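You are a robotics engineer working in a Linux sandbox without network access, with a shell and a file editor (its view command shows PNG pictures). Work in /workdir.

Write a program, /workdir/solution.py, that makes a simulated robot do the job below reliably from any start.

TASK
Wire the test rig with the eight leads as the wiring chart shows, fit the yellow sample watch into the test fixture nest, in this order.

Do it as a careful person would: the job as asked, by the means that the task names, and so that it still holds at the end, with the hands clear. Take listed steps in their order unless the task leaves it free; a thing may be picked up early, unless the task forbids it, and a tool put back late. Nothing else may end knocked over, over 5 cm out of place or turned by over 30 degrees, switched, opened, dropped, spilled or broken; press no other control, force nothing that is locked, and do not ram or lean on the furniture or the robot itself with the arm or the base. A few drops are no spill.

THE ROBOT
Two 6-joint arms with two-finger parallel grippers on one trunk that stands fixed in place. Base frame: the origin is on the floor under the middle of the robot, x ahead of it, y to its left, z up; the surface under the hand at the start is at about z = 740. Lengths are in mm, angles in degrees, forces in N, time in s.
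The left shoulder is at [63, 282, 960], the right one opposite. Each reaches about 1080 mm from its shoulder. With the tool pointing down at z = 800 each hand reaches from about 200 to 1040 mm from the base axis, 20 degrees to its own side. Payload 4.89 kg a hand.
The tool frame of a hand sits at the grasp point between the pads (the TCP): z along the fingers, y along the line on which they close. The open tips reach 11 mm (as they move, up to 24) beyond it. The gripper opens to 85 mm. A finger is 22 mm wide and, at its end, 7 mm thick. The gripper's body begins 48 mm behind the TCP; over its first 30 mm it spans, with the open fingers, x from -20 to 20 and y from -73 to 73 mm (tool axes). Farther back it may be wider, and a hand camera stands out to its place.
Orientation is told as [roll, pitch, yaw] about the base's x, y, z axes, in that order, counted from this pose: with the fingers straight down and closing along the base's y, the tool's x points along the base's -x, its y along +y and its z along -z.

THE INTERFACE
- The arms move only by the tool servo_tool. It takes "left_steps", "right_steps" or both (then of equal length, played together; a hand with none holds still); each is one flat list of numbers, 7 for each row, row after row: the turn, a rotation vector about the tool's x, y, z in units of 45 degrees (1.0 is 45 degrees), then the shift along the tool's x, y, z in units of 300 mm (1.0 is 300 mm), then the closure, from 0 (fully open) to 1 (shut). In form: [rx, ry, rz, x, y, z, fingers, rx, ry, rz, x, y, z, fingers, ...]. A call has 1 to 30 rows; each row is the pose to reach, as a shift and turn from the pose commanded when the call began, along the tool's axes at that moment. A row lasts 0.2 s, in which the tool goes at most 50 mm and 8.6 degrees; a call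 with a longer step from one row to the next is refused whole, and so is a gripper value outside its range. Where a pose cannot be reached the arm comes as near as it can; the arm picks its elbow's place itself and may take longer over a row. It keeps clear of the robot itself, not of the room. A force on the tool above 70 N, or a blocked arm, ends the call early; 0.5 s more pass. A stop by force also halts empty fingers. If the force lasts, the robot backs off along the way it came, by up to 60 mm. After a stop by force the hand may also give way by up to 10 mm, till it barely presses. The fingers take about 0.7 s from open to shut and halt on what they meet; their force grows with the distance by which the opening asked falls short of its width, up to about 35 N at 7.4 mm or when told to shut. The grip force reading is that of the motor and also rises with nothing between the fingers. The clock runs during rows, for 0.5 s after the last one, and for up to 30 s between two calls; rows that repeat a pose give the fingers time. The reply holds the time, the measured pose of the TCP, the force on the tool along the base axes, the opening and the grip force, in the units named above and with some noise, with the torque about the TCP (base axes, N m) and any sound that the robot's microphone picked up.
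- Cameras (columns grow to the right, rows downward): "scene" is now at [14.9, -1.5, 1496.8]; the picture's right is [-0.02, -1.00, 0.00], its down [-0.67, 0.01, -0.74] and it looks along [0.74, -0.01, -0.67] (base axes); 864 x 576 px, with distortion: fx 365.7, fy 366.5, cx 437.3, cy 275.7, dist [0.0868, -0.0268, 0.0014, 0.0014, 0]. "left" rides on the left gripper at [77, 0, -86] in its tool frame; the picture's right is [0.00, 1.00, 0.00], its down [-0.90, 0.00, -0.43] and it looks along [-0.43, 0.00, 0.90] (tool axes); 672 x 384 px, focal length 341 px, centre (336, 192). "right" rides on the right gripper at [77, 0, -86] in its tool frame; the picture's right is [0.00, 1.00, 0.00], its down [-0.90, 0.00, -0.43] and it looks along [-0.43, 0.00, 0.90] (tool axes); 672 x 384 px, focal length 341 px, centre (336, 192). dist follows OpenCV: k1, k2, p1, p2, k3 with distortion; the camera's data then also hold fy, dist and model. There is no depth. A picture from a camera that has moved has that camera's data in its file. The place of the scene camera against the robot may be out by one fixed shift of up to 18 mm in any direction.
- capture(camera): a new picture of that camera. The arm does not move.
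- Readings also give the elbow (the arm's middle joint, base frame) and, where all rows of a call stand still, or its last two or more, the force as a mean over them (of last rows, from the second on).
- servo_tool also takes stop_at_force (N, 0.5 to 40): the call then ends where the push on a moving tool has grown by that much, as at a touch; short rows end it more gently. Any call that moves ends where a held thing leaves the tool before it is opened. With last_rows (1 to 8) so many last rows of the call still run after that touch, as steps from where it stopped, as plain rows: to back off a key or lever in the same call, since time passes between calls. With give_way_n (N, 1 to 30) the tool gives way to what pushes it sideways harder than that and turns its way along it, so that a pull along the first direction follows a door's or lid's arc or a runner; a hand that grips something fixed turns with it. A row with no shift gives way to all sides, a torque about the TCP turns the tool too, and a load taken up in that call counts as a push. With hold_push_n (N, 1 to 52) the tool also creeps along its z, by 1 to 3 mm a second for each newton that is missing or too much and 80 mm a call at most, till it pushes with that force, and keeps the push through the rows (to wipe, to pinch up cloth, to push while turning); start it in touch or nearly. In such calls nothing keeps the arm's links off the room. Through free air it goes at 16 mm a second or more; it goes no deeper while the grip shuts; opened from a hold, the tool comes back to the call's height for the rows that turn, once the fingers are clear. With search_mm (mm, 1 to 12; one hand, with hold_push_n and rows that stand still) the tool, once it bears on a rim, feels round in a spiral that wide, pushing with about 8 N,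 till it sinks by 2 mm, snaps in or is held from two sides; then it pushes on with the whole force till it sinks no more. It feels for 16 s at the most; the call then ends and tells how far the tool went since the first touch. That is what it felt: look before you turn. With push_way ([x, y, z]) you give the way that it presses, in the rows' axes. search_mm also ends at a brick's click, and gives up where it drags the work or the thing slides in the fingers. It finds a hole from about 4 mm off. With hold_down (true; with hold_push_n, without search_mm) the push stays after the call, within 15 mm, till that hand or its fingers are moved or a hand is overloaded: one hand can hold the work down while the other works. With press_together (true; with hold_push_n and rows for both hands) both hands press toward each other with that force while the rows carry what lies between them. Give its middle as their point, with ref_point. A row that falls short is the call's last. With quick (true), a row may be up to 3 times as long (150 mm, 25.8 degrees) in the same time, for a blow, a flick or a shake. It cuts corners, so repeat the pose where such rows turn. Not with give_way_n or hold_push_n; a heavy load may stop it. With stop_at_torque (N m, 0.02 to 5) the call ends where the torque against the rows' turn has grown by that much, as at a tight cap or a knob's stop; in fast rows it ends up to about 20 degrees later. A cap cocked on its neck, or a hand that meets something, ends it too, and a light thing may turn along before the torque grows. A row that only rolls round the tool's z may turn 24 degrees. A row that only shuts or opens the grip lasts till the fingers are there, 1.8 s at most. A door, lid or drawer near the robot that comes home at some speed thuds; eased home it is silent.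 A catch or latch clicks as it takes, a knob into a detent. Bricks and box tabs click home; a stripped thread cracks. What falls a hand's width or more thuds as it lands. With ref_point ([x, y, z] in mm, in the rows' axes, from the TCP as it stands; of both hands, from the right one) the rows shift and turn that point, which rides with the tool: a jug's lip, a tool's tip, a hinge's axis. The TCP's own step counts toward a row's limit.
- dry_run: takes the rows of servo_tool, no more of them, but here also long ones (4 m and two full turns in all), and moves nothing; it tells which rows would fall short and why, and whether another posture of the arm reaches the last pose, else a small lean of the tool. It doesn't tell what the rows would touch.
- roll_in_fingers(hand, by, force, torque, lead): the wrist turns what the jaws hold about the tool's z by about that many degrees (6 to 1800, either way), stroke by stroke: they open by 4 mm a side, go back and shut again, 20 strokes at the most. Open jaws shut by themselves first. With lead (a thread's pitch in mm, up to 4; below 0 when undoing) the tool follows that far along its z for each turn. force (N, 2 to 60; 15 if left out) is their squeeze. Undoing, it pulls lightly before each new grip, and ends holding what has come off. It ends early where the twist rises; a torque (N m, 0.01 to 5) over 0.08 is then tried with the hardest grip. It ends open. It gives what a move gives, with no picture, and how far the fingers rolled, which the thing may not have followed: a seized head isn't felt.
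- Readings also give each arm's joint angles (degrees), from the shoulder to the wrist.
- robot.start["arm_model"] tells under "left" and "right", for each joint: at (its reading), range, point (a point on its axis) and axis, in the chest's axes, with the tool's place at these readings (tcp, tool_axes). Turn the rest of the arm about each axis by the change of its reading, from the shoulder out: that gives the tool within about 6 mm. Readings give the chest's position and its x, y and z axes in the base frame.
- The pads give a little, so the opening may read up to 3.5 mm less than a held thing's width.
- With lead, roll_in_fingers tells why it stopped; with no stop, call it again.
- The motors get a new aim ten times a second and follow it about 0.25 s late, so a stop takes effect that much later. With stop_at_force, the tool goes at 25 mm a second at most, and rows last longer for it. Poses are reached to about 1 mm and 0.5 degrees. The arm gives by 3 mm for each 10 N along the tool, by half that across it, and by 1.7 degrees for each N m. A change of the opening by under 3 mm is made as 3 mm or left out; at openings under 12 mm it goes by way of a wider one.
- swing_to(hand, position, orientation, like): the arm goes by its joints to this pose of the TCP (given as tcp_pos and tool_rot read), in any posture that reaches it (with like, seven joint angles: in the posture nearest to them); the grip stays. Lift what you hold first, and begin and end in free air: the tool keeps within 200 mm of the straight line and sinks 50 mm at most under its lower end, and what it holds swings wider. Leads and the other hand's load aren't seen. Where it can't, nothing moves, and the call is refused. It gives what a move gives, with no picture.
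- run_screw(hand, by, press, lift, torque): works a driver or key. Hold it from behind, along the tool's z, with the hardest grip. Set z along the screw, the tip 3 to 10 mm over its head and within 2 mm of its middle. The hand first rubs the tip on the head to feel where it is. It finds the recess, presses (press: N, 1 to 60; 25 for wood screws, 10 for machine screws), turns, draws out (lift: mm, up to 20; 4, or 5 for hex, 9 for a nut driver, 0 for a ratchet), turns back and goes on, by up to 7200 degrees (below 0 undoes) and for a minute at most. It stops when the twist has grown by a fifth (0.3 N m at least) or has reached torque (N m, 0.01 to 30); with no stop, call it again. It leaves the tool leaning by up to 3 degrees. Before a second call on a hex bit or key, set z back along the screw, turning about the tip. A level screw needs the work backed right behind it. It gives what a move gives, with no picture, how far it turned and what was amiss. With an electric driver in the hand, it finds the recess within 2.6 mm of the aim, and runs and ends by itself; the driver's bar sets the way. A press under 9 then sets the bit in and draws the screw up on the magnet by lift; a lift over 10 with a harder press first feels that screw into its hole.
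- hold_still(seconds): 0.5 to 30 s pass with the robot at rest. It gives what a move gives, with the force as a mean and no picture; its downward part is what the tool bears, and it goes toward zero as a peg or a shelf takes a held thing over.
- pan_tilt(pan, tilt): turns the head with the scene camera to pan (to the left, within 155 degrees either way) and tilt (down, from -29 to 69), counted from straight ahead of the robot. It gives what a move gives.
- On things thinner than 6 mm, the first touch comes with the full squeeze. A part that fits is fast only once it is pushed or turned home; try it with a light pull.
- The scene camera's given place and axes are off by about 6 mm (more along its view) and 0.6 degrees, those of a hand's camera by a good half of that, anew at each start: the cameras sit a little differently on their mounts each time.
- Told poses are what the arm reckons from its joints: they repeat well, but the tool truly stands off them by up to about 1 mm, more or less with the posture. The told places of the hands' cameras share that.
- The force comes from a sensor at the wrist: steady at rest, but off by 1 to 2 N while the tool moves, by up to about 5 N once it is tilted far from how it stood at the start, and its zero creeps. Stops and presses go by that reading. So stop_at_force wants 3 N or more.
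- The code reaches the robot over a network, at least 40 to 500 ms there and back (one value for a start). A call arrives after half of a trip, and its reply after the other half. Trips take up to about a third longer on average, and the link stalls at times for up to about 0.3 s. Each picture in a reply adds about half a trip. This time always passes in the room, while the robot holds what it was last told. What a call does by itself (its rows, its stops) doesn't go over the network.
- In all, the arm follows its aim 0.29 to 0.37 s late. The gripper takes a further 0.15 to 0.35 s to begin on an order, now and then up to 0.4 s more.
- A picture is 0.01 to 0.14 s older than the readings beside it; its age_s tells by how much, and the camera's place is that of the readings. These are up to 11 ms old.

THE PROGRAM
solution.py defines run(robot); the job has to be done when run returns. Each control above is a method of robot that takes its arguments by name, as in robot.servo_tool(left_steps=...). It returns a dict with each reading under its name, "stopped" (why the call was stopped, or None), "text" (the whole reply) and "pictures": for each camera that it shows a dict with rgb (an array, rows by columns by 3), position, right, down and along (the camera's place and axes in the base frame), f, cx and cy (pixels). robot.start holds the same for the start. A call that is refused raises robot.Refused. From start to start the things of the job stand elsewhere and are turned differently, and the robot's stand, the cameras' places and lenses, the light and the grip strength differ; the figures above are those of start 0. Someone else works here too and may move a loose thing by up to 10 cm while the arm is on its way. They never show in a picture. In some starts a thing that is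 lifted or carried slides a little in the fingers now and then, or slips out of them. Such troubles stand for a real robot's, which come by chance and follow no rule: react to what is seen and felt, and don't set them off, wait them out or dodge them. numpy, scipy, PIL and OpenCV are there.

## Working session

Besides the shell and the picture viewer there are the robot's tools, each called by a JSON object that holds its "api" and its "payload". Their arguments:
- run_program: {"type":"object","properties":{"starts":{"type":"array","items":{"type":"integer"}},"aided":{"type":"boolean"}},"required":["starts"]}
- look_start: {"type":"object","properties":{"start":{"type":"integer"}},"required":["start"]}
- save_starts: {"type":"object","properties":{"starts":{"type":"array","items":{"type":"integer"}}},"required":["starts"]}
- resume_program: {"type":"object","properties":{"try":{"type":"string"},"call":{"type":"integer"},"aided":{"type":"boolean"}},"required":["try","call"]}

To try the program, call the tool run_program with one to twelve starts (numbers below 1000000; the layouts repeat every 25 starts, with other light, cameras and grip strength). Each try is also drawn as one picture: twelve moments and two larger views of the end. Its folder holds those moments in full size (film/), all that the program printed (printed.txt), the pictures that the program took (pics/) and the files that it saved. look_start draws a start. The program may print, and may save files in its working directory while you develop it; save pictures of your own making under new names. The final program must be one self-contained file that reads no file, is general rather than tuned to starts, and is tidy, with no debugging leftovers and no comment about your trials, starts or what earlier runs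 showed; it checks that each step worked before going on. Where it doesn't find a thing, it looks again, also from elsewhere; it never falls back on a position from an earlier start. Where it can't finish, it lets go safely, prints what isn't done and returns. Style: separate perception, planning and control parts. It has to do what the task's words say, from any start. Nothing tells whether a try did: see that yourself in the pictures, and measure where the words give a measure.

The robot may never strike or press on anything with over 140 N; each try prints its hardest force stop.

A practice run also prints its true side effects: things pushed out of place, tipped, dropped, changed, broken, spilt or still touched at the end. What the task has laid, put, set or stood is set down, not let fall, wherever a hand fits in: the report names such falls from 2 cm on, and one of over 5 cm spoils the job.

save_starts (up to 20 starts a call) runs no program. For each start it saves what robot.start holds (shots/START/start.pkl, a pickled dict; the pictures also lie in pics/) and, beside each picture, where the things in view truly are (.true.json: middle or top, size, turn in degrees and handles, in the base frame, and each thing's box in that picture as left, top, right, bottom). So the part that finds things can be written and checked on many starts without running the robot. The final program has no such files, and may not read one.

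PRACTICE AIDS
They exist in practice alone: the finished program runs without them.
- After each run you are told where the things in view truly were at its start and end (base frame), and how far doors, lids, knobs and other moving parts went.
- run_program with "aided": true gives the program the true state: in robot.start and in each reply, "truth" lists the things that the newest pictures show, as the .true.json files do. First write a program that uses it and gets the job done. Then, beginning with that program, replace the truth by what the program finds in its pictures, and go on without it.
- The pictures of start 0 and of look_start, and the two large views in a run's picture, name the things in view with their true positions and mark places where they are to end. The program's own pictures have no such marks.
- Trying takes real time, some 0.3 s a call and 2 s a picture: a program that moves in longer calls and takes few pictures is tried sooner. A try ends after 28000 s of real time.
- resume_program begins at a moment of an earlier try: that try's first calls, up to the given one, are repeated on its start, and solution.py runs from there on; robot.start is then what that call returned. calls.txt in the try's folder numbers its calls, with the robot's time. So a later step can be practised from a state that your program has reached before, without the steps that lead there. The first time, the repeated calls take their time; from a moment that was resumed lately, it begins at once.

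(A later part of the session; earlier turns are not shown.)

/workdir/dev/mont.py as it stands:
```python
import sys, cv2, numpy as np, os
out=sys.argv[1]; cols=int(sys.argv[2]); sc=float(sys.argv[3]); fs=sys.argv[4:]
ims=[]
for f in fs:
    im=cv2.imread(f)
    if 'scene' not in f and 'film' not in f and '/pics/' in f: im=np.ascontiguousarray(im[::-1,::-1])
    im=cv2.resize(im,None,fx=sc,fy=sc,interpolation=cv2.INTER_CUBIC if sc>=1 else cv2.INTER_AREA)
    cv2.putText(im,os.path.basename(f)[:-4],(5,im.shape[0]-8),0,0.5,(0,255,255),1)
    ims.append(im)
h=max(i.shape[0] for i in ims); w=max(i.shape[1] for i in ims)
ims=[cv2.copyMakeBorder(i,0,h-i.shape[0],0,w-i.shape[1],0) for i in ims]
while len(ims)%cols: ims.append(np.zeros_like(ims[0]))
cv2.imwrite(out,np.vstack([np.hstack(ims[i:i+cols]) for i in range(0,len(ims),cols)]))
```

```bash
cd /workdir && wc -l src/*.py && cat dev/track.py dev/pic.py dev/lib.py dev/mk_resume.py
```

```text
    84 src/00_head.py
    18 src/05_debug.py
    84 src/10_geometry.py
    66 src/20_view.py
   170 src/21_colour.py
    92 src/22_rig.py
   198 src/23_plugs.py
   106 src/24_watch.py
   134 src/25_bench.py
    60 src/30_reach.py
   155 src/31_plan.py
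   138 src/32_floor.py
    97 src/33_order.py
    56 src/34_watchplan.py
   131 src/40_arm.py
   474 src/50_work.py
   205 src/60_job.py
  2268 total
# the pictures of a try without log: number, hand, tool place
exec(open('/workdir/dev/lib.py').read())
R=run_pics(sys.argv[1]); a,b=int(sys.argv[2]),int(sys.argv[3]); line=''
for n,f in enumerate(R,1):
    if a<=n<=b:
        v=load_view(f); p=v.tool[:3,3]
        line+=f" {n}{f.split('_')[-1][0]}:S{p[0]:.0f}" if abs(p[2]-935)<4 else f" | {n}{f.split('_')[-1][0]}({p[0]:.0f},{p[1]:.0f},{p[2]:.0f})"
print(len(R),line)
import sys,glob,subprocess
# pic.py run_start cols scale n1 n2 ... (n = index among the program's own pictures, from 1)
fs=sorted((f for f in glob.glob(f'/workdir/runs/{sys.argv[1]}/pics/*.png') if '/000_' not in f),key=lambda f:int(f.split('/')[-1].split('_')[0]))
subprocess.run(['python3','/workdir/dev/mont.py','/workdir/tmp/m.png',sys.argv[2],sys.argv[3]]+[fs[int(n)-1] for n in sys.argv[4:]])
import sys, json, glob, os, pickle, time
import numpy as np, cv2
np.set_printoptions(suppress=True, precision=2, linewidth=200)
exec(''.join(open(f).read() for f in sorted(glob.glob('/workdir/src/[0-9]*.py'))))
CAM_IN_TOOL=frame(CAMERA_PLACE,np.column_stack([[0,1,0],[-0.9028,0,-0.4301],[-0.4301,0,0.9028]]))
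def load_view(path,mount=np.eye(4),opening=85):
    path=path.replace('.png','')
    d=json.load(open(path+'.json')); d['rgb']=cv2.imread(path+'.png')[:,:,::-1]
    told=frame(d['position'],np.column_stack([d['right'],d['down'],d['along']]))
    v=View(d,mount,told@inverse(CAM_IN_TOOL),opening); v.path=path; return v
def save(path,rgb,scale=1):
    im=np.clip(rgb,0,255).astype(np.uint8)
    if im.ndim==3: im=im[:,:,::-1]
    if scale!=1: im=cv2.resize(im,None,fx=scale,fy=scale,interpolation=cv2.INTER_CUBIC if scale>1 else cv2.INTER_AREA)
    cv2.imwrite(path,im)
def tile(ims,cols):
    ims=[i if i.ndim==3 else np.dstack([i]*3) for i in ims]
    h=max(i.shape[0] for i in ims); w=max(i.shape[1] for i in ims)
    ims=[np.pad(i,((0,h-i.shape[0]),(0,w-i.shape[1]),(0,0))) for i in ims]
    while len(ims)%cols: ims.append(ims[0]*0)
    return np.vstack([np.hstack(ims[i:i+cols]) for i in range(0,len(ims),cols)])
STARTS=[1,2,3,4,5,6,7,8,9,10,11,25]
def load_start(s,run='007'):
    d=f'/workdir/runs/{run}_start{s}'
    log=pickle.load(open(glob.glob(d+'/**/log.pkl',recursive=True)[0],'rb'))
    out={'truth':log['truth']}
    for side in ('left','right'):
        rig,mount=log[side]
        fs=sorted(glob.glob(f'{d}/pics/*_{side}.png'))
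        V=[load_view(f,mount) for f in fs]
        out[side]=dict(rig=rig,mount=mount,start=V[0],cal=V[1:8],over=V[8:11],close=V[11:])
    return out
def true_plugs(D):
    out=[]
    for t in D['truth']:
        c=t['name'].split()[0]; h=t['yaw']-90
        out.append(Plug(c,frame(np.array(t['centre'])-(2 if PIN[c]>10 else 0)*(turn(Z,h)@X),turn(Z,h)),1))
    return out
def run_pics(run):
    return sorted((f for f in glob.glob(f'/workdir/runs/{run}/pics/*.png') if '/000_' not in f),key=lambda f:int(f.split('/')[-1].split('_')[0]))
def run_picture(run,n,opening=None):
    f=run_pics(run)[n-1]; side='left' if f.endswith('left.png') else 'right'
    rig,mount=np.load(f'/workdir/runs/{run}/{side}_cal.npy')
    if opening is None:
        opening=float([l for l in open(f'/workdir/runs/{run}/log.txt') if l.split()[1]=='pic'][n-1].split()[-1])
    return Colours(load_view(f,mount,opening),rig),rig
def first_bench(run):
    b=Bench()
    for ns in (range(8,13),range(20,25)):
        P=[run_picture(run,n) for n in ns]; b.update([p for p,_ in P],P[0][1])
    return b,P[0][1]
def top_view(run,ns,scale=1.0,ys=(500,-500),xs=(10,-280)):
    best=None
    for n in ns:
        p,rig=run_picture(run,n)
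        cells=apply(rig,grid(np.arange(xs[0],xs[1],-1/scale),np.arange(ys[0],ys[1],-1/scale),[2-SOCKET_HEIGHT])[:,:,0])
        d=np.where(p.view.sees(cells),np.linalg.norm(cells-p.view.eye,axis=-1),np.inf); im=p.view.sample(p.view.rgb,cells)
        if best is None: best,out=d,im
        else: out[d<best]=im[d<best]; best=np.minimum(best,d)
    return out
# usage: mk_resume.py RUN body.py -> tmp/x.py with the calibration of that run built in
import sys, numpy as np
run=sys.argv[1]
cal={s:np.load(f'/workdir/runs/{run}/{s}_cal.npy').tolist() for s in ('left','right')}
open('/workdir/tmp/x.py','w').write(f'''
CAL = {cal}
Worker.calibrated = lambda self, rig: tuple(np.array(CAL[self.arm.side]))
def resumed(robot, active):
    job = Job(robot)
    job.workers = {{side: Worker(arm, None, job.bench) for side, arm in job.arms.items()}}
    job.active = active
    return job
'''+open(sys.argv[2]).read())
```

```bash
cd /workdir && cat src/00_head.py src/23_plugs.py src/25_bench.py
```

```text
"""Wire the test rig as its chart shows, then fit the sample watch into the nest.

The parts are: what is known of the things, geometry, perception, planning,
control and the job itself. Lengths are in mm, angles in degrees, forces in N.
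"""
import itertools
from collections import Counter
from contextlib import suppress
from dataclasses import dataclass, replace
from functools import lru_cache

import cv2
import numpy as np
from scipy import ndimage
from scipy.optimize import least_squares
from scipy.spatial.transform import Rotation

# ---------------------------------------------------------------------------
# What is known of the things
# ---------------------------------------------------------------------------

CHART = {
    "red": ("supply +", "meter in"),
    "black": ("supply -", "fixture bat-"),
    "yellow": ("supply 5 V", "fixture chg"),
    "orange": ("meter out", "fixture bat+"),
    "blue": ("logger data", "fixture data"),
    "white": ("logger clk", "fixture clk"),
    "green": ("tester out", "fixture mic"),
    "purple": ("tester in", "fixture spk"),
}
LEAD_OF = {socket: colour for colour, sockets in CHART.items() for socket in sockets}

# The rig's frame sits in its middle socket: x into the boxes, y to the left, z up.
SOCKETS = {
    "supply +": 387.0, "supply -": 345.0, "supply 5 V": 303.0,
    "meter in": 236.0, "meter out": 194.0,
    "fixture bat+": 126.0, "fixture bat-": 84.0, "fixture chg": 42.0, "fixture data": 0.0,
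    "fixture clk": -42.0, "fixture mic": -84.0, "fixture spk": -126.0,
    "logger data": -194.0, "logger clk": -236.0,
    "tester out": -303.0, "tester in": -345.0,
}
SOCKET_HEIGHT = 30.0
SOCKET_RADIUS = 8.0
BOXES = (  # right side, left side and top
    (275.0, 415.0, 71.0), (168.0, 262.0, 56.0), (-151.0, 151.0, 41.0),
    (-262.0, -168.0, 56.0), (-371.0, -277.0, 56.0),
)
BOX_DEPTH = 110.0
CHART_STAND = 125.0
NEST = np.array([33.0, 0.0, 40.0])
BENCH_HEIGHT = 740.0
BENCH_FRONT = -284.0
BENCH_HALF = 700.0

# A plug's frame sits in the middle of its body, with x toward the pin.
PLUG_RADIUS = 7.0
PLUG_HALF = 14.0
SLEEVE = 10.0
PIN = {colour: 10.0 if colour in ("red", "black", "yellow", "orange") else 14.0 for colour in CHART}
HOME_GAP = 1.8
CORD_RADIUS = 2.0
CORD_LENGTH = 330.0
HANG_OFFSET = 65.0  # a lead hangs this far behind the plug by which it is held,
LEAD_HANG = 352.0  # and this far down
PAYING_OUT = (  # a lead's way from where its plug lands, and the heights at which the cord stays slack
    (-25.0, 0.0, 30.0, 100.0, 180.0, 260.0, 330.0), (365.0, 340.0, 310.0, 275.0, 220.0, 147.0, 70.0))
LAID_LENGTH = 340.0  # from plug to plug when it lies loosely straight

# The watch is fixed on a black base; its frame sits in the middle of the glass.
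WATCH_CASE = np.array([39.0, 32.5, 0.0])
WATCH_BASE = np.array([47.0, 40.0, 18.0])
WATCH_HEIGHT = 28.5
WATCH_RIM = 2.7
WATCH_CORNER = 7.0

FULL_OPENING = 85.0
LOOK_OPENING = 45.0
WATCH_OPENING = 49.0
FINGER_HALF = 11.0
LIFT = 55.0
STRIDE, CREEP = 45.0, 2.0  # how far the tool goes in one row
CAMERA_PLACE = np.array([77.0, 0.0, -86.0])



# ---------------------------------------------------------------------------
# Perception: plugs
# ---------------------------------------------------------------------------

@dataclass
class Plug:
    colour: str
    pose: np.ndarray
    likeness: float

    @property
    def place(self):
        return self.pose[:3, 3]

    @property
    def heading(self):
        return heading_of(self.pose[:3, 0])


def round_piece(*rings):
    angles = np.radians(np.arange(0.0, 360.0, 10.0))
    return np.concatenate([np.column_stack([np.full(36, x), radius * np.cos(angles), radius * np.sin(angles)])
                           for x, radius in rings])


PLUG_SHAPE = (round_piece((-PLUG_HALF, PLUG_RADIUS), (PLUG_HALF, PLUG_RADIUS)),
              round_piece((-PLUG_HALF, 4.0), (-PLUG_HALF - SLEEVE, 2.6)))
PLUG_RIMS = (  # arcs that show of a held plug, and for those on its outline whether it lies up or down the picture
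    (round_piece((PLUG_HALF, PLUG_RADIUS))[4:15], -1.0),
    (round_piece((-PLUG_HALF, PLUG_RADIUS))[4:15], 0.0),
    (round_piece((-PLUG_HALF, PLUG_RADIUS))[[21, 22, 23, 31, 32, 33]], 1.0),
)
RIM_BIAS = 1.0  # the rims' bevels make a plug look pitched down by this much
ON_BENCH = np.array([6.0, 6.0, 0.2, 0.01, 0.5, 15.0])
ANYWHERE = np.array([6.0, 6.0, 3.0, 0.01, 8.0, 15.0])
IN_SOCKET = np.array([4.0, 1.5, 0.3, 0.01, 1.0, 3.0])


def flat_points(xs, ys):
    return grid(np.array(xs, float), np.array(ys, float), [0.0]).reshape(-1, 3)


NEARBY = flat_points(np.arange(-9.0, 9.1, 1.0), np.arange(-4.0, 4.1, 1.0))


def bench_cells(rig, height):
    """A grid of 2 mm cells over the bench in front of the rig, at a height above it."""
    cells = grid(np.arange(BENCH_FRONT, -6.0, 2.0), np.arange(-BENCH_HALF, BENCH_HALF, 2.0), [height - SOCKET_HEIGHT])
    return apply(rig, cells[:, :, 0])


def on_map(layer, points):
    """The values of a map of the bench's cells at some points in the rig's frame."""
    cells = np.round((np.asarray(points)[..., :2] - [BENCH_FRONT, -BENCH_HALF]) / 2.0).astype(int)
    return layer[tuple(np.moveaxis(np.clip(cells, 0, np.array(layer.shape) - 1), -1, 0))]


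def plug_likeness(picture, colour, poses):
    """How well each pose explains the colour: a filled body, free flanks and a cord at the rear only."""
    def mean(points):
        strength, seen = picture.shows(colour, points @ np.swapaxes(poses[:, :3, :3], 1, 2) + poses[:, None, :3, 3])
        return (strength * seen).sum(1) / np.maximum(seen.sum(1), 1), seen.mean(1)

    body, in_view = mean(flat_points(np.arange(-12, 13, 4), [-5, -2, 2, 5]))
    flanks = mean(flat_points(np.arange(-12, 13, 4), [-12, 12]))[0]
    ends = mean(flat_points([-23, 23], [-7, 7]))[0]
    rear, rear_in_view = mean(flat_points([-20, -23, -26, -31], [-1.2, 1.2]))
    front, front_in_view = mean(flat_points([23, 26, 31], [-2.5, 2.5]))
    likeness = 0.7 * body - 0.5 * flanks - 0.3 * ends + 0.3 * (rear - front)
    return likeness * (in_view > 0.9) * (np.minimum(rear_in_view, front_in_view) > 0.6)


def find_plugs(picture, rig, colour, around=None, radius=45.0):
    """The plugs of a colour that lie on the bench, in all the picture or round a place."""
    cells = bench_cells(rig, PLUG_RADIUS)
    strength, seen = picture.shows(colour, cells)
    thick = cv2.blur(strength * seen, (5, 5)) > 0.62
    if around is not None:
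        thick &= np.linalg.norm(cells[..., :2] - around[:2], axis=-1) < radius
    thick &= cv2.blur(strength * seen, (17, 17)) < 0.72
    seeds = cells[thick]
    seeds = seeds[::len(seeds) // 1300 + 1]
    if not len(seeds):
        return []
    poses = np.repeat([frame(axes=turn(Z, heading)) for heading in range(0, 360, 15)], len(seeds), axis=0)
    poses[:, :3, 3] = np.tile(seeds, (24, 1))
    scores = plug_likeness(picture, colour, poses)
    plugs = []
    for _ in range(6):
        best = np.argmax(scores)
        if scores[best] < 0.5:
            break
        scores[np.linalg.norm(poses[:, :3, 3] - poses[best, :3, 3], axis=1) < 11.0] = 0.0
        tries = []
        for start in (poses[best], poses[best] @ frame(axes=turn(Z, 180))):
            start = search_outline(picture, colour, PLUG_SHAPE, start, NEARBY, (-12, -6, 0, 6, 12))[0]
            pose, edged = fit_outline([picture], colour, PLUG_SHAPE, start, ON_BENCH)
            tries.append(Plug(colour, pose, (edged + plug_likeness(picture, colour, pose[None])[0]) / 2))
        plugs.append(max(tries, key=lambda plug: plug.likeness))
        found = apply(inverse(plugs[-1].pose), poses[:, :3, 3])
        scores[(np.abs(found[:, 0]) < 22.0) & (np.abs(found[:, 1]) < 9.0)] = 0.0
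    return distinct([plug for plug in plugs if plug.likeness > 0.66])


def distinct(plugs):
    """The likeliest of all sightings of each plug."""
    kept = []
    for plug in sorted(plugs, key=lambda plug: -plug.likeness):
        if all(other.colour != plug.colour or np.linalg.norm(other.place - plug.place) > 12.5 for other in kept):
            kept.append(plug)
    return kept


def refit_plug(pictures, plug):
    """The plug's pose, height and pitch included, from pictures out of two directions; None if it has gone."""
    pose, edged = fit_outline(pictures, plug.colour, PLUG_SHAPE, plug.pose, ANYWHERE, (4.0, 3.0, 2.0))
    last = search_outline(pictures[-1], plug.colour, PLUG_SHAPE, pose, NEARBY, (0,))[0]
    if edged < 0.6 or np.linalg.norm((last - pose)[:3, 3]) > 2.5:
        return None
    pitch = np.degrees(np.arcsin(pose[2, 0]))
    return Plug(plug.colour, frame(pose[:3, 3], turn(Z, heading_of(pose[:3, 0])) @ turn(Y, -pitch)), edged)


def held_plug(picture, colour, grip):
    """How far a held plug has slid and pitched in the fingers, from the rims of its body; None if they don't show."""
    view = picture.view
    layers = np.dstack([np.log(cv2.GaussianBlur(view.rgb, (0, 0), 0.6) + 20.0), picture.relief(colour)])
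    slope = cv2.Sobel(layers.astype(np.float32), cv2.CV_32F, 0, 1, scale=0.125)
    slides, pitches = np.arange(-12.0, 12.0, 0.1), np.arange(-24.0, 24.1, 0.5)
    turns = np.array([turn(Y, RIM_BIAS - pitch) for pitch in pitches])
    score = 1.0
    for rim, inward in PLUG_RIMS:
        points = (rim @ np.swapaxes(turns, 1, 2))[:, None] + slides[:, None, None] * X
        across = view.sample(slope, apply(view.tool @ grip, points.reshape(-1, len(rim), 3))).mean(1)
        contrast = np.linalg.norm(across[:, :3], axis=-1)
        if inward:
            contrast = 0.25 * contrast + np.maximum(inward * across[:, 3], 0.0)
        score = score * np.cbrt(contrast + 0.02)
    row, column = divmod(int(np.argmax(score)), len(slides))
    log(" held", grip[:3, 3], "slide", round(slides[column], 1), "pitch", pitches[row], round(float(score.max()), 2))
    return (slides[column], pitches[row]) if score.max() > 0.12 else None


def seating(pictures, rig, colour, socket):
    """How far a plug of that colour stands out from its place in a socket; None where there is none."""
    home = rig @ frame(socket_place(socket) - PLUG_HALF * X)
    shifts = flat_points(np.arange(-PIN[colour], 2.1, 1.0), np.arange(-2.0, 2.1, 1.0))
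    sightings = []
    for picture in pictures:
        if abs((inverse(rig) @ picture.view.camera)[1, 3] - SOCKETS[socket]) < 140.0:
            pose = search_outline(picture, colour, PLUG_SHAPE, home, shifts, (0,))[0]
            pose, edged = fit_outline([picture], colour, PLUG_SHAPE, pose, IN_SOCKET)
            strength, seen = picture.shows(colour, apply(pose, flat_points(np.arange(-12, 9, 4), [-3, 0, 3])))
            if seen.all():
                sightings.append((edged * strength.mean(), -(inverse(home) @ pose)[0, 3]))
    likeness, gap = max(sightings, default=(0.0, 0.0))
    log("seating", socket, round(likeness, 2), round(gap, 1))
    return gap if likeness > 0.35 else None


class Clutter:
    """What lies round a plug, in maps of 1 mm cells in its frame."""

    SPAN = np.arange(-45.0, 46.0)

    def __init__(self, picture, rig, plug):
        view, flat = picture.view, frame(plug.place, turn(Z, plug.heading))
        pin = round_piece((PLUG_HALF, 3.0), (PLUG_HALF + PIN[plug.colour], 3.0))
        own = np.zeros(view.rgb.shape[:2], np.uint8)
        for piece in (*PLUG_SHAPE, pin):
            cv2.fillConvexPoly(own, cv2.convexHull(np.round(view.project(apply(plug.pose, piece))).astype(np.int32)), 1)
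        away = cv2.distanceTransform(1 - own, cv2.DIST_L2, 3) / picture.scale
        paints = {colour: picture.paint(colour) for colour in CHART}
        paints["black"] = paints["black"] * ramp(picture.darkness, 0.6, 0.9)
        beside = np.max([paint * (away > (4.5 if colour == "black" else 1.5)) for colour, paint in paints.items()], 0)
        foreign = np.max([paint for colour, paint in paints.items() if colour != plug.colour], 0)
        cells = grid(self.SPAN, self.SPAN, [0.0])[:, :, 0]
        self.cords = view.sample((beside * view.clear).astype(np.float32), apply(flat, cells - 3.0 * Z)) > 0.5
        disc = cv2.getStructuringElement(cv2.MORPH_ELLIPSE, (9, 9))
        self.bodies = cv2.morphologyEx(self.cords.astype(np.uint8), cv2.MORPH_OPEN, disc) > 0
        for glossy in find_plugs(picture, rig, "black", plug.place):
            if glossy.likeness > 0.8 and np.linalg.norm(glossy.place - plug.place) > 12.0:
                local = apply(inverse(glossy.pose) @ flat, cells)
                self.bodies |= np.all(np.abs(local[..., :2]) < [PLUG_HALF, PLUG_RADIUS], -1)
        above = view.sample(foreign, apply(flat, cells + PLUG_RADIUS * Z))[:, np.abs(self.SPAN) <= 4.0] > 0.5
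        alike = view.sample(paints[plug.colour] * (away > 1.5), apply(flat, cells + 4.0 * Z)) > 0.5
        flanks = [ndimage.binary_dilation(alike[:, np.abs(self.SPAN - side * 10.0) <= 1.0].any(1), iterations=5)
                  for side in (-1, 1)]
        on_body = np.abs(self.SPAN) < PLUG_HALF - 1.0
        self.under_own_cord = plug.colour != "black" and bool(np.any(flanks[0] & flanks[1] & on_body))
        self.crossings = self.SPAN[((above.sum(1) >= 4) | (flanks[0] & flanks[1] & self.under_own_cord)) & on_body]

    def area(self, layer, along, inner, outer):
        """The covered area in the two strips that the fingers take up beside the plug's axis."""
        across = (np.abs(self.SPAN) >= inner) & (np.abs(self.SPAN) <= outer)
        return int(layer[np.abs(self.SPAN - along) <= FINGER_HALF + 1.0][:, across].sum())


# ---------------------------------------------------------------------------
# Perception: the state of the bench
# ---------------------------------------------------------------------------

class Bench:
    """What is known so far of the leads, the sockets and the watch."""

    def __init__(self):
        self.loose = []
        self.gaps = {}
        self.snapped = set()
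        self.setbacks = []
        self.berthed = {}
        self.watch = None
        self.cover = {colour: np.zeros(bench_cells(np.eye(4), 0.0).shape[:2], bool) for colour in CHART}

    def open_sockets(self, colour):
        return [socket for socket in CHART[colour] if socket not in self.gaps]

    def wired_leads(self):
        return [colour for colour in CHART if not self.open_sockets(colour)]

    def short_sockets(self):
        return [socket for socket, gap in self.gaps.items() if gap > HOME_GAP]

    def wired(self):
        return len(self.gaps) == len(SOCKETS) and not self.short_sockets()

    def setbacks_at(self, plug):
        """For each time that this plug could not be taken where it lies: where along it that was tried, or None."""
        return [along for other, along in self.setbacks
                if other.colour == plug.colour and np.linalg.norm(other.place - plug.place) < 15.0]

    def plugs(self, colour):
        """The loose plugs of a lead that are still worth trying."""
        return [plug for plug in self.loose if plug.colour == colour and len(self.setbacks_at(plug)) < 3]

    def distance_to(self, colours):
        """A map of the distance to the nearest lead of some colours."""
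        free = ~np.any([np.zeros_like(self.cover["red"]), *(self.cover[colour] for colour in colours)], 0)
        return 2.0 * np.minimum(cv2.distanceTransform(free.astype(np.uint8), cv2.DIST_L2, 3), 500.0)

    def handedness(self, plug, rig):
        """From +1 where the cord's set would have this plug in the left one of its sockets to -1 for the right one."""
        others = [other for other in self.loose if other.colour == plug.colour and other is not plug]
        cord = bench_cells(rig, 0.0)[self.cover[plug.colour]]
        cord = cord[np.linalg.norm(cord - plug.place, axis=-1) < CORD_LENGTH]
        if not others or not len(cord):
            return 0.0
        bulge = np.cross(cord.mean(0) - plug.place, unit(others[0].place - plug.place))[2]
        return float(np.clip(bulge / 15.0, -1.0, 1.0))

    def touches(self, colour, others):
        return bool(np.any(self.distance_to(others)[self.cover[colour]] < 5.0))

    def is_overlaid(self, colour):
        """Whether a wired cord touches this lead."""
        return self.touches(colour, self.wired_leads())

    def is_by_wired_cord(self, plug, rig):
        return bool(on_map(self.distance_to(self.wired_leads()), apply(inverse(rig), plug.place)) < 18.0)

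    def note_home(self, socket):
        self.gaps[socket] = 0.0
        self.snapped.add(socket)

    def note_empty(self, socket):
        """Forget the plug in a socket; return the gap that it had."""
        self.snapped.discard(socket)
        return self.gaps.pop(socket, None)

    def note_berth(self, colour):
        """Count a lead's move out of the way, and rank it above all others."""
        count = self.berthed.get(colour, (0, 0))[0]
        self.berthed[colour] = (count + 1, 1 + sum(count for count, _ in self.berthed.values()))

    def forget_plug(self, plug):
        self.loose = [other for other in self.loose if other is not plug]

    def forget_lead(self, colour):
        self.loose = [plug for plug in self.loose if plug.colour != colour]
        self.cover[colour][:] = False

    def update(self, pictures, rig):
        sightings = (find_watch(picture, rig) for picture in pictures)
        self.watch = next((pose for pose in sightings if pose is not None), self.watch)
        self.update_sockets(pictures, rig)
        self.update_plugs(pictures, rig)
        self.update_cover(pictures, rig)

    def update_cover(self, pictures, rig):
        cells = bench_cells(rig, CORD_RADIUS)
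        nearness = [np.where(picture.view.sees(cells), np.linalg.norm(cells - picture.view.eye, axis=-1), np.inf)
                    for picture in pictures]
        for index, picture in enumerate(pictures):
            best = (np.argmin(nearness, 0) == index) & np.isfinite(nearness[index])
            for colour, cover in self.cover.items():
                cover[best] = picture.shows(colour, cells)[0][best] > 0.5
        for colour, cover in self.cover.items():
            if self.watch is not None and colour in ("black", "yellow"):
                cover &= np.linalg.norm((cells - self.watch[:3, 3])[..., :2], axis=-1) > 48.0
            labels = ndimage.label(ndimage.binary_dilation(cover, iterations=2))[0]
            for index, box in enumerate(ndimage.find_objects(labels)):
                if np.hypot(*labels[box].shape) < 26:
                    cover[labels == index + 1] = False

    def update_sockets(self, pictures, rig):
        for socket, colour in LEAD_OF.items():
            near = [picture for picture in pictures
                    if abs((inverse(rig) @ picture.view.camera)[1, 3] - SOCKETS[socket]) < 75.0]
            if not near:
                continue
            if any(see_socket(picture.view, rig, socket, 3.0) is not None for picture in near):
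                self.note_empty(socket)
                continue
            gap = seating(near, rig, colour, socket)
            if gap is not None and (socket not in self.snapped or gap > 2 * HOME_GAP):
                self.gaps[socket] = gap

    def update_plugs(self, pictures, rig):
        unseen = [plug for plug in self.loose
                  if not any(picture.view.sees(apply(plug.pose, flat_points([-45, 45], [-20, 20]))).all()
                             for picture in pictures)]
        self.loose = []
        for colour in CHART:
            missing = len(self.open_sockets(colour))
            found = [plug for picture in pictures if missing for plug in find_plugs(picture, rig, colour)]
            found += [replace(plug, likeness=min(plug.likeness, 0.85)) for plug in unseen if plug.colour == colour]
            if self.watch is not None:
                found = [plug for plug in found
                         if plug.likeness > 0.9 or np.linalg.norm((plug.place - self.watch[:3, 3])[:2]) > 45.0]
            self.loose += distinct(found)[:missing]
```

```bash
cd /workdir && cat src/50_work.py
```

```text
# ---------------------------------------------------------------------------
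# Control: handling plugs and the watch
# ---------------------------------------------------------------------------

@dataclass
class Held:
    """What the fingers hold, with its pose in the tool frame; a plug has a colour, the watch a picture as gripped."""
    name: str
    pose: np.ndarray
    width: float
    colour: str = None
    picture: Colours = None
    step: float = STRIDE


class Worker:
    """A calibrated arm and the things that it can do on the bench."""

    CALIBRATION = (  # place in the rig's frame, heading, lean and bank of the left hand
        (-100, 280, 70, 0, 35, 0), (-110, 160, 90, -40, 50, -20), (-60, 130, 110, -30, 50, 25),
        (-80, 140, 70, -60, 0, 25), (-80, 160, 60, 0, 0, -25), (-80, 120, 90, 60, 0, 0), (-110, 120, 90, 50, 50, 0),
    )
    SURVEY_LINE = (0.0, 130.0, 260.0, 390.0, 520.0)
    SURVEYS = ((-188.0, 0.0), (-240.0, 65.0), (-140.0, -65.0))
    POKES = ((0.0, 0.0), (0.0, 1.8), (0.0, -1.8), (1.6, 0.0), (-1.6, 0.0), (0.0, 3.6), (0.0, -3.6))
    ROCKS = (0.0, 0.0, 3.0, 6.0, 0.0, -3.0, -6.0, 0.0)
    WATCH_VIEWS = (  # headings and leans to choose from for each of two looks
        ((0.0, -25.0, 25.0), (0.0, 10.0, 20.0, 30.0)), ((40.0, 25.0, -40.0, 0.0), (30.0, 40.0, 50.0)))
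    NEST_TRIES = ((0.0, 0.0), (2.0, 0.0), (-2.0, 0.0), (0.0, 1.5), (0.0, -1.5), (4.0, 0.0), (-4.0, 0.0))

    def __init__(self, arm, rig, bench):
        self.arm, self.bench = arm, bench
        self.rig, arm.mount = self.calibrated(rig)
        self.room = Room(arm.reach, self.rig, bench)
        self.held, self.grasp = None, None
        np.save(arm.side + "_cal.npy", np.array([self.rig, arm.mount]))  # log

    def calibrated(self, rig):
        """The rig's frame and the camera's mount, from looks at the sockets."""
        arm, views = self.arm, []
        for aside in (0.0, 60.0, -40.0):
            for x, y, z, heading, lean, bank in self.CALIBRATION:
                axes = tool_axes(heading * arm.outward, lean, bank * arm.outward)
                arm.move(rig @ frame([x, (y + aside) * arm.outward, z], axes), opening=FULL_OPENING)
                views.append(arm.look())
            fitted = calibrate(views, rig)
            if fitted is not None:
                return fitted
        raise Trouble(f"the {arm.side} camera could not be matched to the sockets")

    def picture(self):
        return Colours(self.arm.look(), self.rig)

    def survey(self, again):
        """Pictures of this arm's half of the bench and of the rig's front; from other places when looking again."""
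        ahead, aside = self.SURVEYS[again % len(self.SURVEYS)]
        poses = [self.rig @ frame([ahead, (y + aside) * self.arm.outward, 165.0], FINGERS_DOWN)
                 for y in self.SURVEY_LINE]
        poses = [pose for pose in poses if self.arm.reach.allows(pose)]
        if abs(poses[-1][1, 3] - self.arm.aim[1, 3]) < abs(poses[0][1, 3] - self.arm.aim[1, 3]):
            poses.reverse()
        pictures = []
        for pose in poses:
            self.arm.cross_to(pose, FULL_OPENING)
            pictures.append(self.picture())
        return pictures

    def rise(self, opening):
        """Open the fingers, draw them off along their length and go up, shedding a cord that clings to them."""
        arm = self.arm
        arm.move(opening=opening)
        self.held = None
        low = arm.aim
        for roll in (0.0, 40.0, -40.0):
            clear = arm.reach.nearest(low, low @ frame(-32.0 * Z, turn(Z, roll)))
            if not arm.move(clear, arm.raised(clear), step=25.0, guard=10.0):
                return
            arm.move(low @ frame(-8.0 * Z), step=25.0, guard=20.0, loaded=True)
        raise Trouble(f"the {arm.side} hand is caught in a cord")

    # Plugs

    def examine(self, plug, socket):
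        """Look at a plug from right above; return it as now seen, with the picture."""
        for _ in range(3):
            grasp = plan_grasp(self.room, plug, socket)
            first = plug.heading + (grasp.twist if grasp else 0.0)
            headings = (first, first + 12.0, first - 12.0, first + 180.0, 0.0)
            pose = next(self.room.viewpoints(plug.place, headings, (0.0, 12.0, 25.0), 165.0, 11.0), None)
            if pose is None:
                raise Trouble(f"there is no view of the {plug.colour} plug")
            self.arm.cross_to(pose, LOOK_OPENING)
            picture = self.picture()
            found = (find_plugs(picture, self.rig, plug.colour, plug.place, 30.0)
                     or find_plugs(picture, self.rig, plug.colour, plug.place, 130.0))
            if not found:
                break
            seen = min(found, key=lambda other: np.linalg.norm(other.place - plug.place))
            log(" seen", seen.place, round(seen.heading), round(seen.likeness, 2), "moved", seen.place - plug.place)
            if np.linalg.norm(seen.place - plug.place) < 22.0 and abs(wrap(seen.heading - plug.heading)) < 40.0:
                return seen, picture
            plug = seen
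        raise Trouble(f"the {plug.colour} plug is not where it was")

    def take(self, plug, grasp, first_picture):
        """Grip and lift a plug; slowly where a wired cord may come along and go taut."""
        arm = self.arm
        hover = shifted(grasp.tool(plug.pose), 40.0 * Z)
        arm.travel(shifted(hover, max(arm.aim[2, 3] - hover[2, 3], 0.0) * Z), hover, opening=grasp.opening, pause=1)
        fitted = refit_plug([first_picture, self.picture()], plug)
        if fitted is None:
            raise Trouble(f"the {plug.colour} plug has moved")
        bench_height = self.room.bench_height(fitted.place)
        height = fitted.place[2] - PLUG_RADIUS - bench_height
        flat = height < 1.8 and abs(fitted.pose[2, 0]) < 0.07
        log(" fit", fitted.place - plug.place, "height", round(height, 1), "pitch", round(np.degrees(fitted.pose[2, 0]), 1), round(fitted.likeness, 2))
        pose = frame(fitted.place - height * Z, turn(Z, fitted.heading)) if flat else fitted.pose
        tool = grasp.tool(pose)
        if not arm.reach.allows(tool, 3.0):
            raise Trouble(f"the {plug.colour} plug lies out of reach")
        arm.settle(shifted(tool, 18.0 * Z))
        contact, touched = arm.touch_down(shifted(tool, -2.4 * Z * (flat and not grasp.shallow)))
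        tips = lowest_tip(contact, grasp.opening) - bench_height
        log(" down", touched, "tips", round(tips, 1), arm.pose[:3, 3] - tool[:3, 3])
        if touched and tips > height + 5.5:
            raise Trouble(f"the fingers came down on something beside the {plug.colour} plug")
        if flat and touched and tips < 1.6:
            pose = shifted(pose, tips * Z)
        self.grip(replace(plug, pose=pose))
        if self.bench.is_by_wired_cord(plug, self.rig):
            self.held.step = CREEP
        self.carry(shifted(arm.aim, 20.0 * Z))

    def grip(self, plug):
        self.arm.move(opening=0.0)
        log(" width", self.arm.opening, self.arm.load)
        if abs(self.arm.opening - 2 * PLUG_RADIUS) > 1.2:
            raise Trouble(f"the fingers did not close on the {plug.colour} plug")
        self.held = Held(f"the {plug.colour} plug", grip_of(self.arm.pose, plug.pose), self.arm.opening, plug.colour)

    def carry(self, *goals, guard=9.0):
        """Move with a thing in hand, gently, since it may be caught in a cord."""
        self.arm.travel(*goals, step=self.held.step, guard=guard)
        self.check_hold()

    def check_hold(self):
        if abs(self.arm.opening - self.held.width) > 2.0:
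            raise Trouble(f"{self.held.name} has slipped")

    def slacken(self):
        """Give way to a cord that pulls at the hand."""
        arm = self.arm
        if np.linalg.norm(arm.load) > 3.0:
            goal = arm.reach.nearest(arm.aim, shifted(arm.aim, 40.0 * unit(arm.load)))
            if self.room.fits(goal, arm.opening, 8.0) and goal[2, 3] > BENCH_HEIGHT + 45.0:
                arm.move(goal, guard=15.0, loaded=True)

    def hoist(self, other, draw):
        """Draw the held plug's lead so far out from under what lies on it, and lift it till it hangs free.

        The other plug comes off the bench at the given place.
        """
        arm, start = self.arm, self.arm.aim
        self.bench.forget_lead(self.held.colour)
        for way in plan_hoist(self.rig, start, self.held.pose, other, draw):
            if not arm.move(*(arm.reach.nearest(start, pose) for pose in way), step=self.held.step, guard=7.0):
                self.held.step = STRIDE
                return self.check_hold()
            self.slacken()
        raise Trouble(f"the {self.held.colour} lead is caught")

    def pay_out(self, way):
        """Take a hanging lead to the start of a way, and lay it out along it."""
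        self.arm.travel(way[0], step=20.0, pause=3)
        self.carry(*way[1:])

    def lay_out(self, socket):
        """Lay a hanging lead's loose plug on a free spot, and bring the held one before a socket."""
        colour = self.held.colour
        plan = plan_tail(self.room, colour, socket, self.held.pose)
        if plan is None:
            raise Trouble(f"there is no room for the loose end of the {colour} lead")
        log(" tail to", plan[1][:3, 3], round(heading_of(plan[1][:3, 0])), round(plan[2], 2))
        self.pay_out(plan[0])

    def berth(self):
        """Lay a hanging lead out of the way."""
        colour = self.held.colour
        way = plan_berth(self.room, colour, self.held.pose)
        if way is None:
            raise Trouble(f"there is no room for the {colour} lead")
        log(" berth", (way[-1] @ self.held.pose)[:3, 3], round(heading_of((way[-1] @ self.held.pose)[:3, 0])))
        self.bench.note_berth(colour)
        self.pay_out([*way[:-1], shifted(way[-1], 16.0 * Z)])
        self.set_down_plug(way[-1])

    def move_tail(self):
        """Lay the held plug of a begun lead where it can be taken better."""
        colour, arm = self.held.colour, self.arm
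        socket = next(socket for socket in CHART[colour] if socket in self.bench.gaps)
        for tail, _ in Floor(self.rig, self.bench, colour).tails(socket):
            tool = tail @ inverse(self.held.pose)
            if arm.reach.allows(shifted(tool, LIFT * Z)) and self.room.allows(tool, 30.0, 8.0):
                self.carry(shifted(arm.aim, 35.0 * Z), shifted(tool, LIFT * Z), shifted(tool, 16.0 * Z))
                return self.set_down_plug(tool)
        raise Trouble(f"there is no better place for the {colour} plug")

    def set_down_plug(self, tool):
        self.arm.touch_down(shifted(tool, -1.0 * Z), 4.0)
        self.rise(26.0)

    def bring(self, socket):
        """Bring the second plug of a lead before its socket, high enough for the bow to come down from above."""
        arm, goal = self.arm, before_socket(self.rig, socket, self.held.pose)
        anchor = apply(self.rig, socket_place(partner_of(socket)) - 60.0 * X)
        slack = shifted(arm.aim, 35.0 * unit((anchor - arm.aim[:3, 3]) * [1, 1, 0]) + 45.0 * Z)
        height = np.interp(abs(span_from(socket)), [220.0, 260.0], [70.0, 15.0])
        self.carry(arm.reach.nearest(arm.aim, slack), shifted(goal, height * Z), goal)

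    def gap(self):
        """How far the held plug's shoulder is from the rig's front."""
        return -apply(inverse(self.rig) @ self.arm.pose, self.held.pose[:3, 3])[0] - PLUG_HALF

    def line_up(self, socket):
        """Hold the plug before its socket, and allow for how it has slid or pitched in the fingers."""
        held = self.held
        self.carry(at_socket(self.rig, socket, held.pose, PIN[held.colour] + 19.0))
        slide, pitch = held_plug(self.picture(), held.colour, held.pose) or (0.0, 0.0)
        grip = plan_level(self.room, socket, held.pose, slide, pitch)
        if grip is None:
            raise Trouble(f"{held.name} sits badly in the fingers")
        held.pose = grip

    def find_hole(self, socket):
        """Poke till the pin enters the socket; return by how much that is off its expected place, or None."""
        arm, grip, pin = self.arm, self.held.pose, PIN[self.held.colour]
        for offset in self.POKES:
            outside = at_socket(self.rig, socket, grip, pin + 3.5, *offset)
            arm.settle(outside, step=6.0)
            arm.move(at_socket(self.rig, socket, grip, pin - 6.5, *offset), step=2.5, pause=1, loaded=True)
            log(" poke", offset, "depth", round(pin - self.gap(), 1), "load", arm.load, "off", (arm.pose - arm.aim)[1:3, 3])
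            if self.gap() < pin - 2.1:
                return offset
            arm.move(outside, step=6.0)
        return None

    def push(self, socket, offset, rock):
        """Aim the held plug deeper than it can go; the arm's give turns that into a bounded force."""
        goal = at_socket(self.rig, socket, self.held.pose, np.clip(self.gap() - 10.0, -9.0, -4.0), *offset, rock)
        if self.arm.reach.allows(goal, 1.5):
            self.arm.move(goal, step=2.5, pause=1, loaded=True)
            log(" push", rock, "gap", round(self.gap(), 1), "load", self.arm.load, "off", (self.arm.pose - self.arm.aim)[1:3, 3])

    def push_home(self, socket, offset):
        """Push till the plug snaps in, rocking a pin that binds, and then on to its stop; tell whether it snapped."""
        for rock in self.ROCKS:
            self.push(socket, offset, rock)
            if "snap" in self.arm.heard:
                self.push(socket, offset, rock)
                return True
        return False

    def draw_out(self, socket):
        """Pull the held plug out of its socket."""
        self.arm.move(at_socket(self.rig, socket, self.held.pose, PIN[self.held.colour] + 14.0), step=3.0, pause=1)
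        log(" drawn", self.arm.opening)
        self.check_hold()

    def insert(self, socket):
        """Push the held plug home and let go of it."""
        self.carry(at_socket(self.rig, socket, self.held.pose, PIN[self.held.colour] + 16.0, up=14.0))
        for _ in range(2):
            self.line_up(socket)
            offset = self.find_hole(socket)
            if offset is not None and self.push_home(socket, offset):
                self.bench.note_home(socket)
                self.arm.move(self.arm.pose, step=4.0)
                return self.rise(24.0)
            self.draw_out(socket)
        raise Trouble(f"{self.held.name} does not go home in {socket}")

    def unplug(self, socket):
        """Grip a plug in its socket and pull it out."""
        arm, gap = self.arm, self.bench.note_empty(socket)
        plug = Plug(LEAD_OF[socket], self.rig @ frame(socket_place(socket) - (PLUG_HALF + max(gap, 0.0)) * X), 1.0)
        grasp = plan_grasp(self.room, plug, socket)
        if grasp is None or not grasp.direct:
            raise Trouble(f"there is no grasp of the plug in {socket}")
        tool = grasp.tool(plug.pose)
        arm.cross_to(shifted(tool, 30.0 * Z), grasp.opening)
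        arm.settle(shifted(tool, 18.0 * Z))
        if arm.touch_down(tool)[0][2, 3] > tool[2, 3] + 4.0:
            raise Trouble(f"the fingers find no room beside the plug in {socket}")
        self.grip(plug)
        self.draw_out(socket)
        self.carry(before_socket(self.rig, socket, self.held.pose))

    def run_errand(self, plug, socket, choosy):
        """Take a plug into its socket, or else move it or its lead to a better place."""
        self.grasp = None
        begun = len(self.bench.open_sockets(plug.colour)) == 1
        others = [other.place for other in self.bench.loose if other.colour == plug.colour and other is not plug]
        plug, picture = self.examine(plug, socket)
        clutter = Clutter(picture, self.rig, plug)
        grasp = plan_grasp(self.room, plug, socket, clutter)
        log(" grasp", grasp, clutter.under_own_cord, clutter.crossings)
        if grasp is None or choosy and grasp.cost > 12.0:
            raise Trouble(f"there is no good grasp of the {plug.colour} plug")
        self.grasp = grasp
        self.take(plug, grasp, picture)
        if not begun:
            self.hoist(others[0] if others else plug.place, 100.0 if self.bench.is_overlaid(plug.colour) else 40.0)
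        if not grasp.direct:
            return self.move_tail() if begun else self.berth()
        self.bring(socket) if begun else self.lay_out(socket)
        self.insert(socket)

    def reseat(self, socket):
        """Take out a plug that is not home, and push it in again."""
        self.unplug(socket)
        self.insert(socket)

    def rework(self, socket):
        """Free a lead's loose end by its plugged one, and plug that in again."""
        front = apply(self.rig, socket_place(socket) + [-200.0, 0.0, PLUG_RADIUS - SOCKET_HEIGHT])
        tails = [plug.place for plug in self.bench.loose if plug.colour == LEAD_OF[socket]]
        self.unplug(socket)
        self.hoist(np.minimum(tails[0], [front[0], np.inf, np.inf]) if tails else front, 0.0)
        self.lay_out(socket)
        self.insert(socket)

    def put_down(self):
        """Lay the held plug on the bench after a step that failed."""
        arm = self.arm
        self.slacken()
        if arm.aim[2, 3] > BENCH_HEIGHT + LEAD_HANG:
            with suppress(Trouble):
                return self.berth()
        here = apply(inverse(self.rig) @ arm.aim, self.held.pose[:3, 3])
        down = (PLUG_RADIUS - SOCKET_HEIGHT - here[2]) * Z
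        goals = [shifted(arm.aim, (x - here[0]) * X) for x in (np.clip(here[0], -235.0, -75.0), -150.0, -235.0)]
        goal = next((goal for goal in goals if self.room.fits(shifted(goal, down), 26.0, 8.0)), goals[0])
        arm.move(arm.reach.nearest(arm.aim, goal), guard=12.0)
        tool = arm.reach.nearest(arm.aim, shifted(arm.aim, down))
        if arm.aim[2, 3] > tool[2, 3] + 20.0:
            arm.move(shifted(tool, 20.0 * Z), guard=12.0)
        self.set_down_plug(tool)

    def let_go(self):
        """Get the hand empty and up after a step that failed."""
        for _ in range(3):
            with suppress(Trouble):
                if self.held is not None and self.arm.holds():
                    self.put_down() if self.held.colour else self.set_down_watch()
                elif self.arm.aim[2, 3] < self.arm.SAFE_HEIGHT - 1.0:
                    self.rise(max(self.arm.opening + 8.0, 22.0))
                self.held = None
                return
        raise Trouble(f"the {self.arm.side} hand cannot get clear")

    # The watch

    def examine_watch(self, watch, again):
        """Look at the watch from two directions, other ones when looking again; return its pose or None."""
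        pictures, sightings = [], []
        for headings, leans in self.WATCH_VIEWS:
            pose = next(self.room.viewpoints(watch[:3, 3], np.roll(headings, again), leans, 175.0, 12.0), None)
            if pose is None:
                return None
            self.arm.cross_to(pose, LOOK_OPENING)
            pictures.append(self.picture())
            sightings.append(find_watch(pictures[-1], self.rig))
            if sightings[-1] is None:
                return None
            watch = sightings[0]
        watch = place_watch(pictures, sightings)
        log(" watch at", None if watch is None else (apply(inverse(self.rig), watch[:3, 3]), round(heading_of(watch[:3, 0]))))
        return watch

    def take_watch(self, tool, grip):
        arm = self.arm
        arm.cross_to(shifted(tool, 35.0 * Z), WATCH_OPENING)
        arm.settle(shifted(tool, 16.0 * Z))
        contact, _ = arm.touch_down(tool, 4.0)
        log(" watch down", (contact - tool)[:3, 3])
        if contact[2, 3] > tool[2, 3] + 4.0:
            raise Trouble("the fingers came down on something beside the watch")
        arm.move(opening=WATCH_BASE[1] - 11.0, pause=4)
        log(" watch width", arm.opening, arm.load)
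        if abs(arm.opening - WATCH_BASE[1]) > 2.0:
            raise Trouble("the fingers did not close on the watch")
        self.held = Held("the watch", grip_of(arm.pose, tool @ grip), arm.opening, picture=self.picture())
        self.carry(shifted(arm.aim, 18.0 * Z))

    def carry_watch(self, spot):
        """Carry the watch low over the bench, away from the rig first, till it is above a spot."""
        over = shifted(spot @ inverse(self.held.pose), 18.0 * Z)
        self.carry(shifted(self.arm.aim, min(over[0, 3] - self.arm.aim[0, 3], 0.0) * X))
        self.carry(over, guard=None)

    def stand_watch_aside(self):
        """Move the watch out of the way of the leads."""
        watch = self.examine_watch(self.bench.watch, 0)
        if watch is None:
            raise Trouble("the watch is not where it was")
        self.bench.watch = watch
        if not bars_wiring(self.rig, watch, CHART):
            return
        planned = plan_watch_aside(self.room, watch)
        if planned is None:
            raise Trouble("the watch cannot be moved out of the way")
        spot, plan = planned
        self.take_watch(*plan)
        self.carry_watch(spot)
        self.set_down_watch()
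        self.bench.watch = spot

    def move_watch(self, watch):
        """Take the watch to its nest, or as far as the bench before it; return where it should be now."""
        arm, nested, halfway = self.arm, self.rig @ NESTED, self.rig @ BEFORE_NEST
        direct = plan_watch(self.room, watch, nested)
        plan = direct or plan_watch(self.room, watch, halfway)
        if plan is None:
            raise Trouble("the watch cannot be taken where it lies")
        self.take_watch(*plan)
        over = shifted(nested @ inverse(self.held.pose), 25.0 * Z)
        if not direct or np.linalg.norm((over - arm.aim)[:3, 3]) > 60.0:
            self.carry_watch(halfway)
            if not direct:
                self.set_down_watch()
                return halfway
            self.carry(shifted(over, -65.0 * X), guard=None)
        self.carry(over)
        self.nest_watch()
        return nested

    def feel_down(self, goal):
        """Lift the held watch clear of the nest's corners and lower it toward a pose; return where it touches."""
        arm, over = self.arm, shifted(goal, 11.0 * Z)
        if arm.aim[2, 3] < over[2, 3]:
            arm.travel(shifted(arm.aim, (over - arm.aim)[2, 3] * Z), step=8.0)
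        arm.settle(over, step=8.0)
        contact = arm.touch_down(shifted(goal, -4.0 * Z), 4.0)[0]  # log
        log(" watch set", goal[:3, 3], (contact - goal)[:3, 3])
        return contact  # log
        return arm.touch_down(shifted(goal, -4.0 * Z), 4.0)[0]

    def nest_watch(self):
        """Feel for where the held watch sinks between the corners of the nest, and let go of it there."""
        held, contacts = self.held, []
        held.pose = plan_nesting(self.room, held.pose, watch_slide(held.picture, self.picture(), held.pose))
        nested = self.rig @ NESTED @ inverse(held.pose)
        for offset in self.NEST_TRIES:
            contacts.append(self.feel_down(shifted(nested, [*offset, 0.0])))
            heights = [(contact - nested)[2, 3] for contact in contacts]
            if min(heights) < max(1.5, max(heights) - 3.5):
                break
        lowest = contacts[np.argmin(heights)]
        self.arm.move(lowest if lowest is contacts[-1] else self.feel_down(lowest), step=CREEP, loaded=True)
        self.rise(WATCH_OPENING)

    def set_down_watch(self):
        """Stand the held watch on the bench, clear of the rig; it may hang lower than it was taken."""
        arm = self.arm
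        place = (arm.aim @ self.held.pose)[:3, 3]
        start, way = arm.aim, (self.room.bench_height(place) + WATCH_HEIGHT - place[2]) * Z
        if way[2] < -40.0:
            way = (self.rig @ BEFORE_NEST)[:3, 3] - place
            legs = (8.0 * Z, way * [1, 1, 0] + 8.0 * Z, way + 30.0 * Z)
            arm.travel(*(shifted(start, leg) for leg in legs), guard=12.0)
        arm.touch_down(shifted(start, way - 3.0 * Z), 4.0)
        self.rise(WATCH_OPENING)
```

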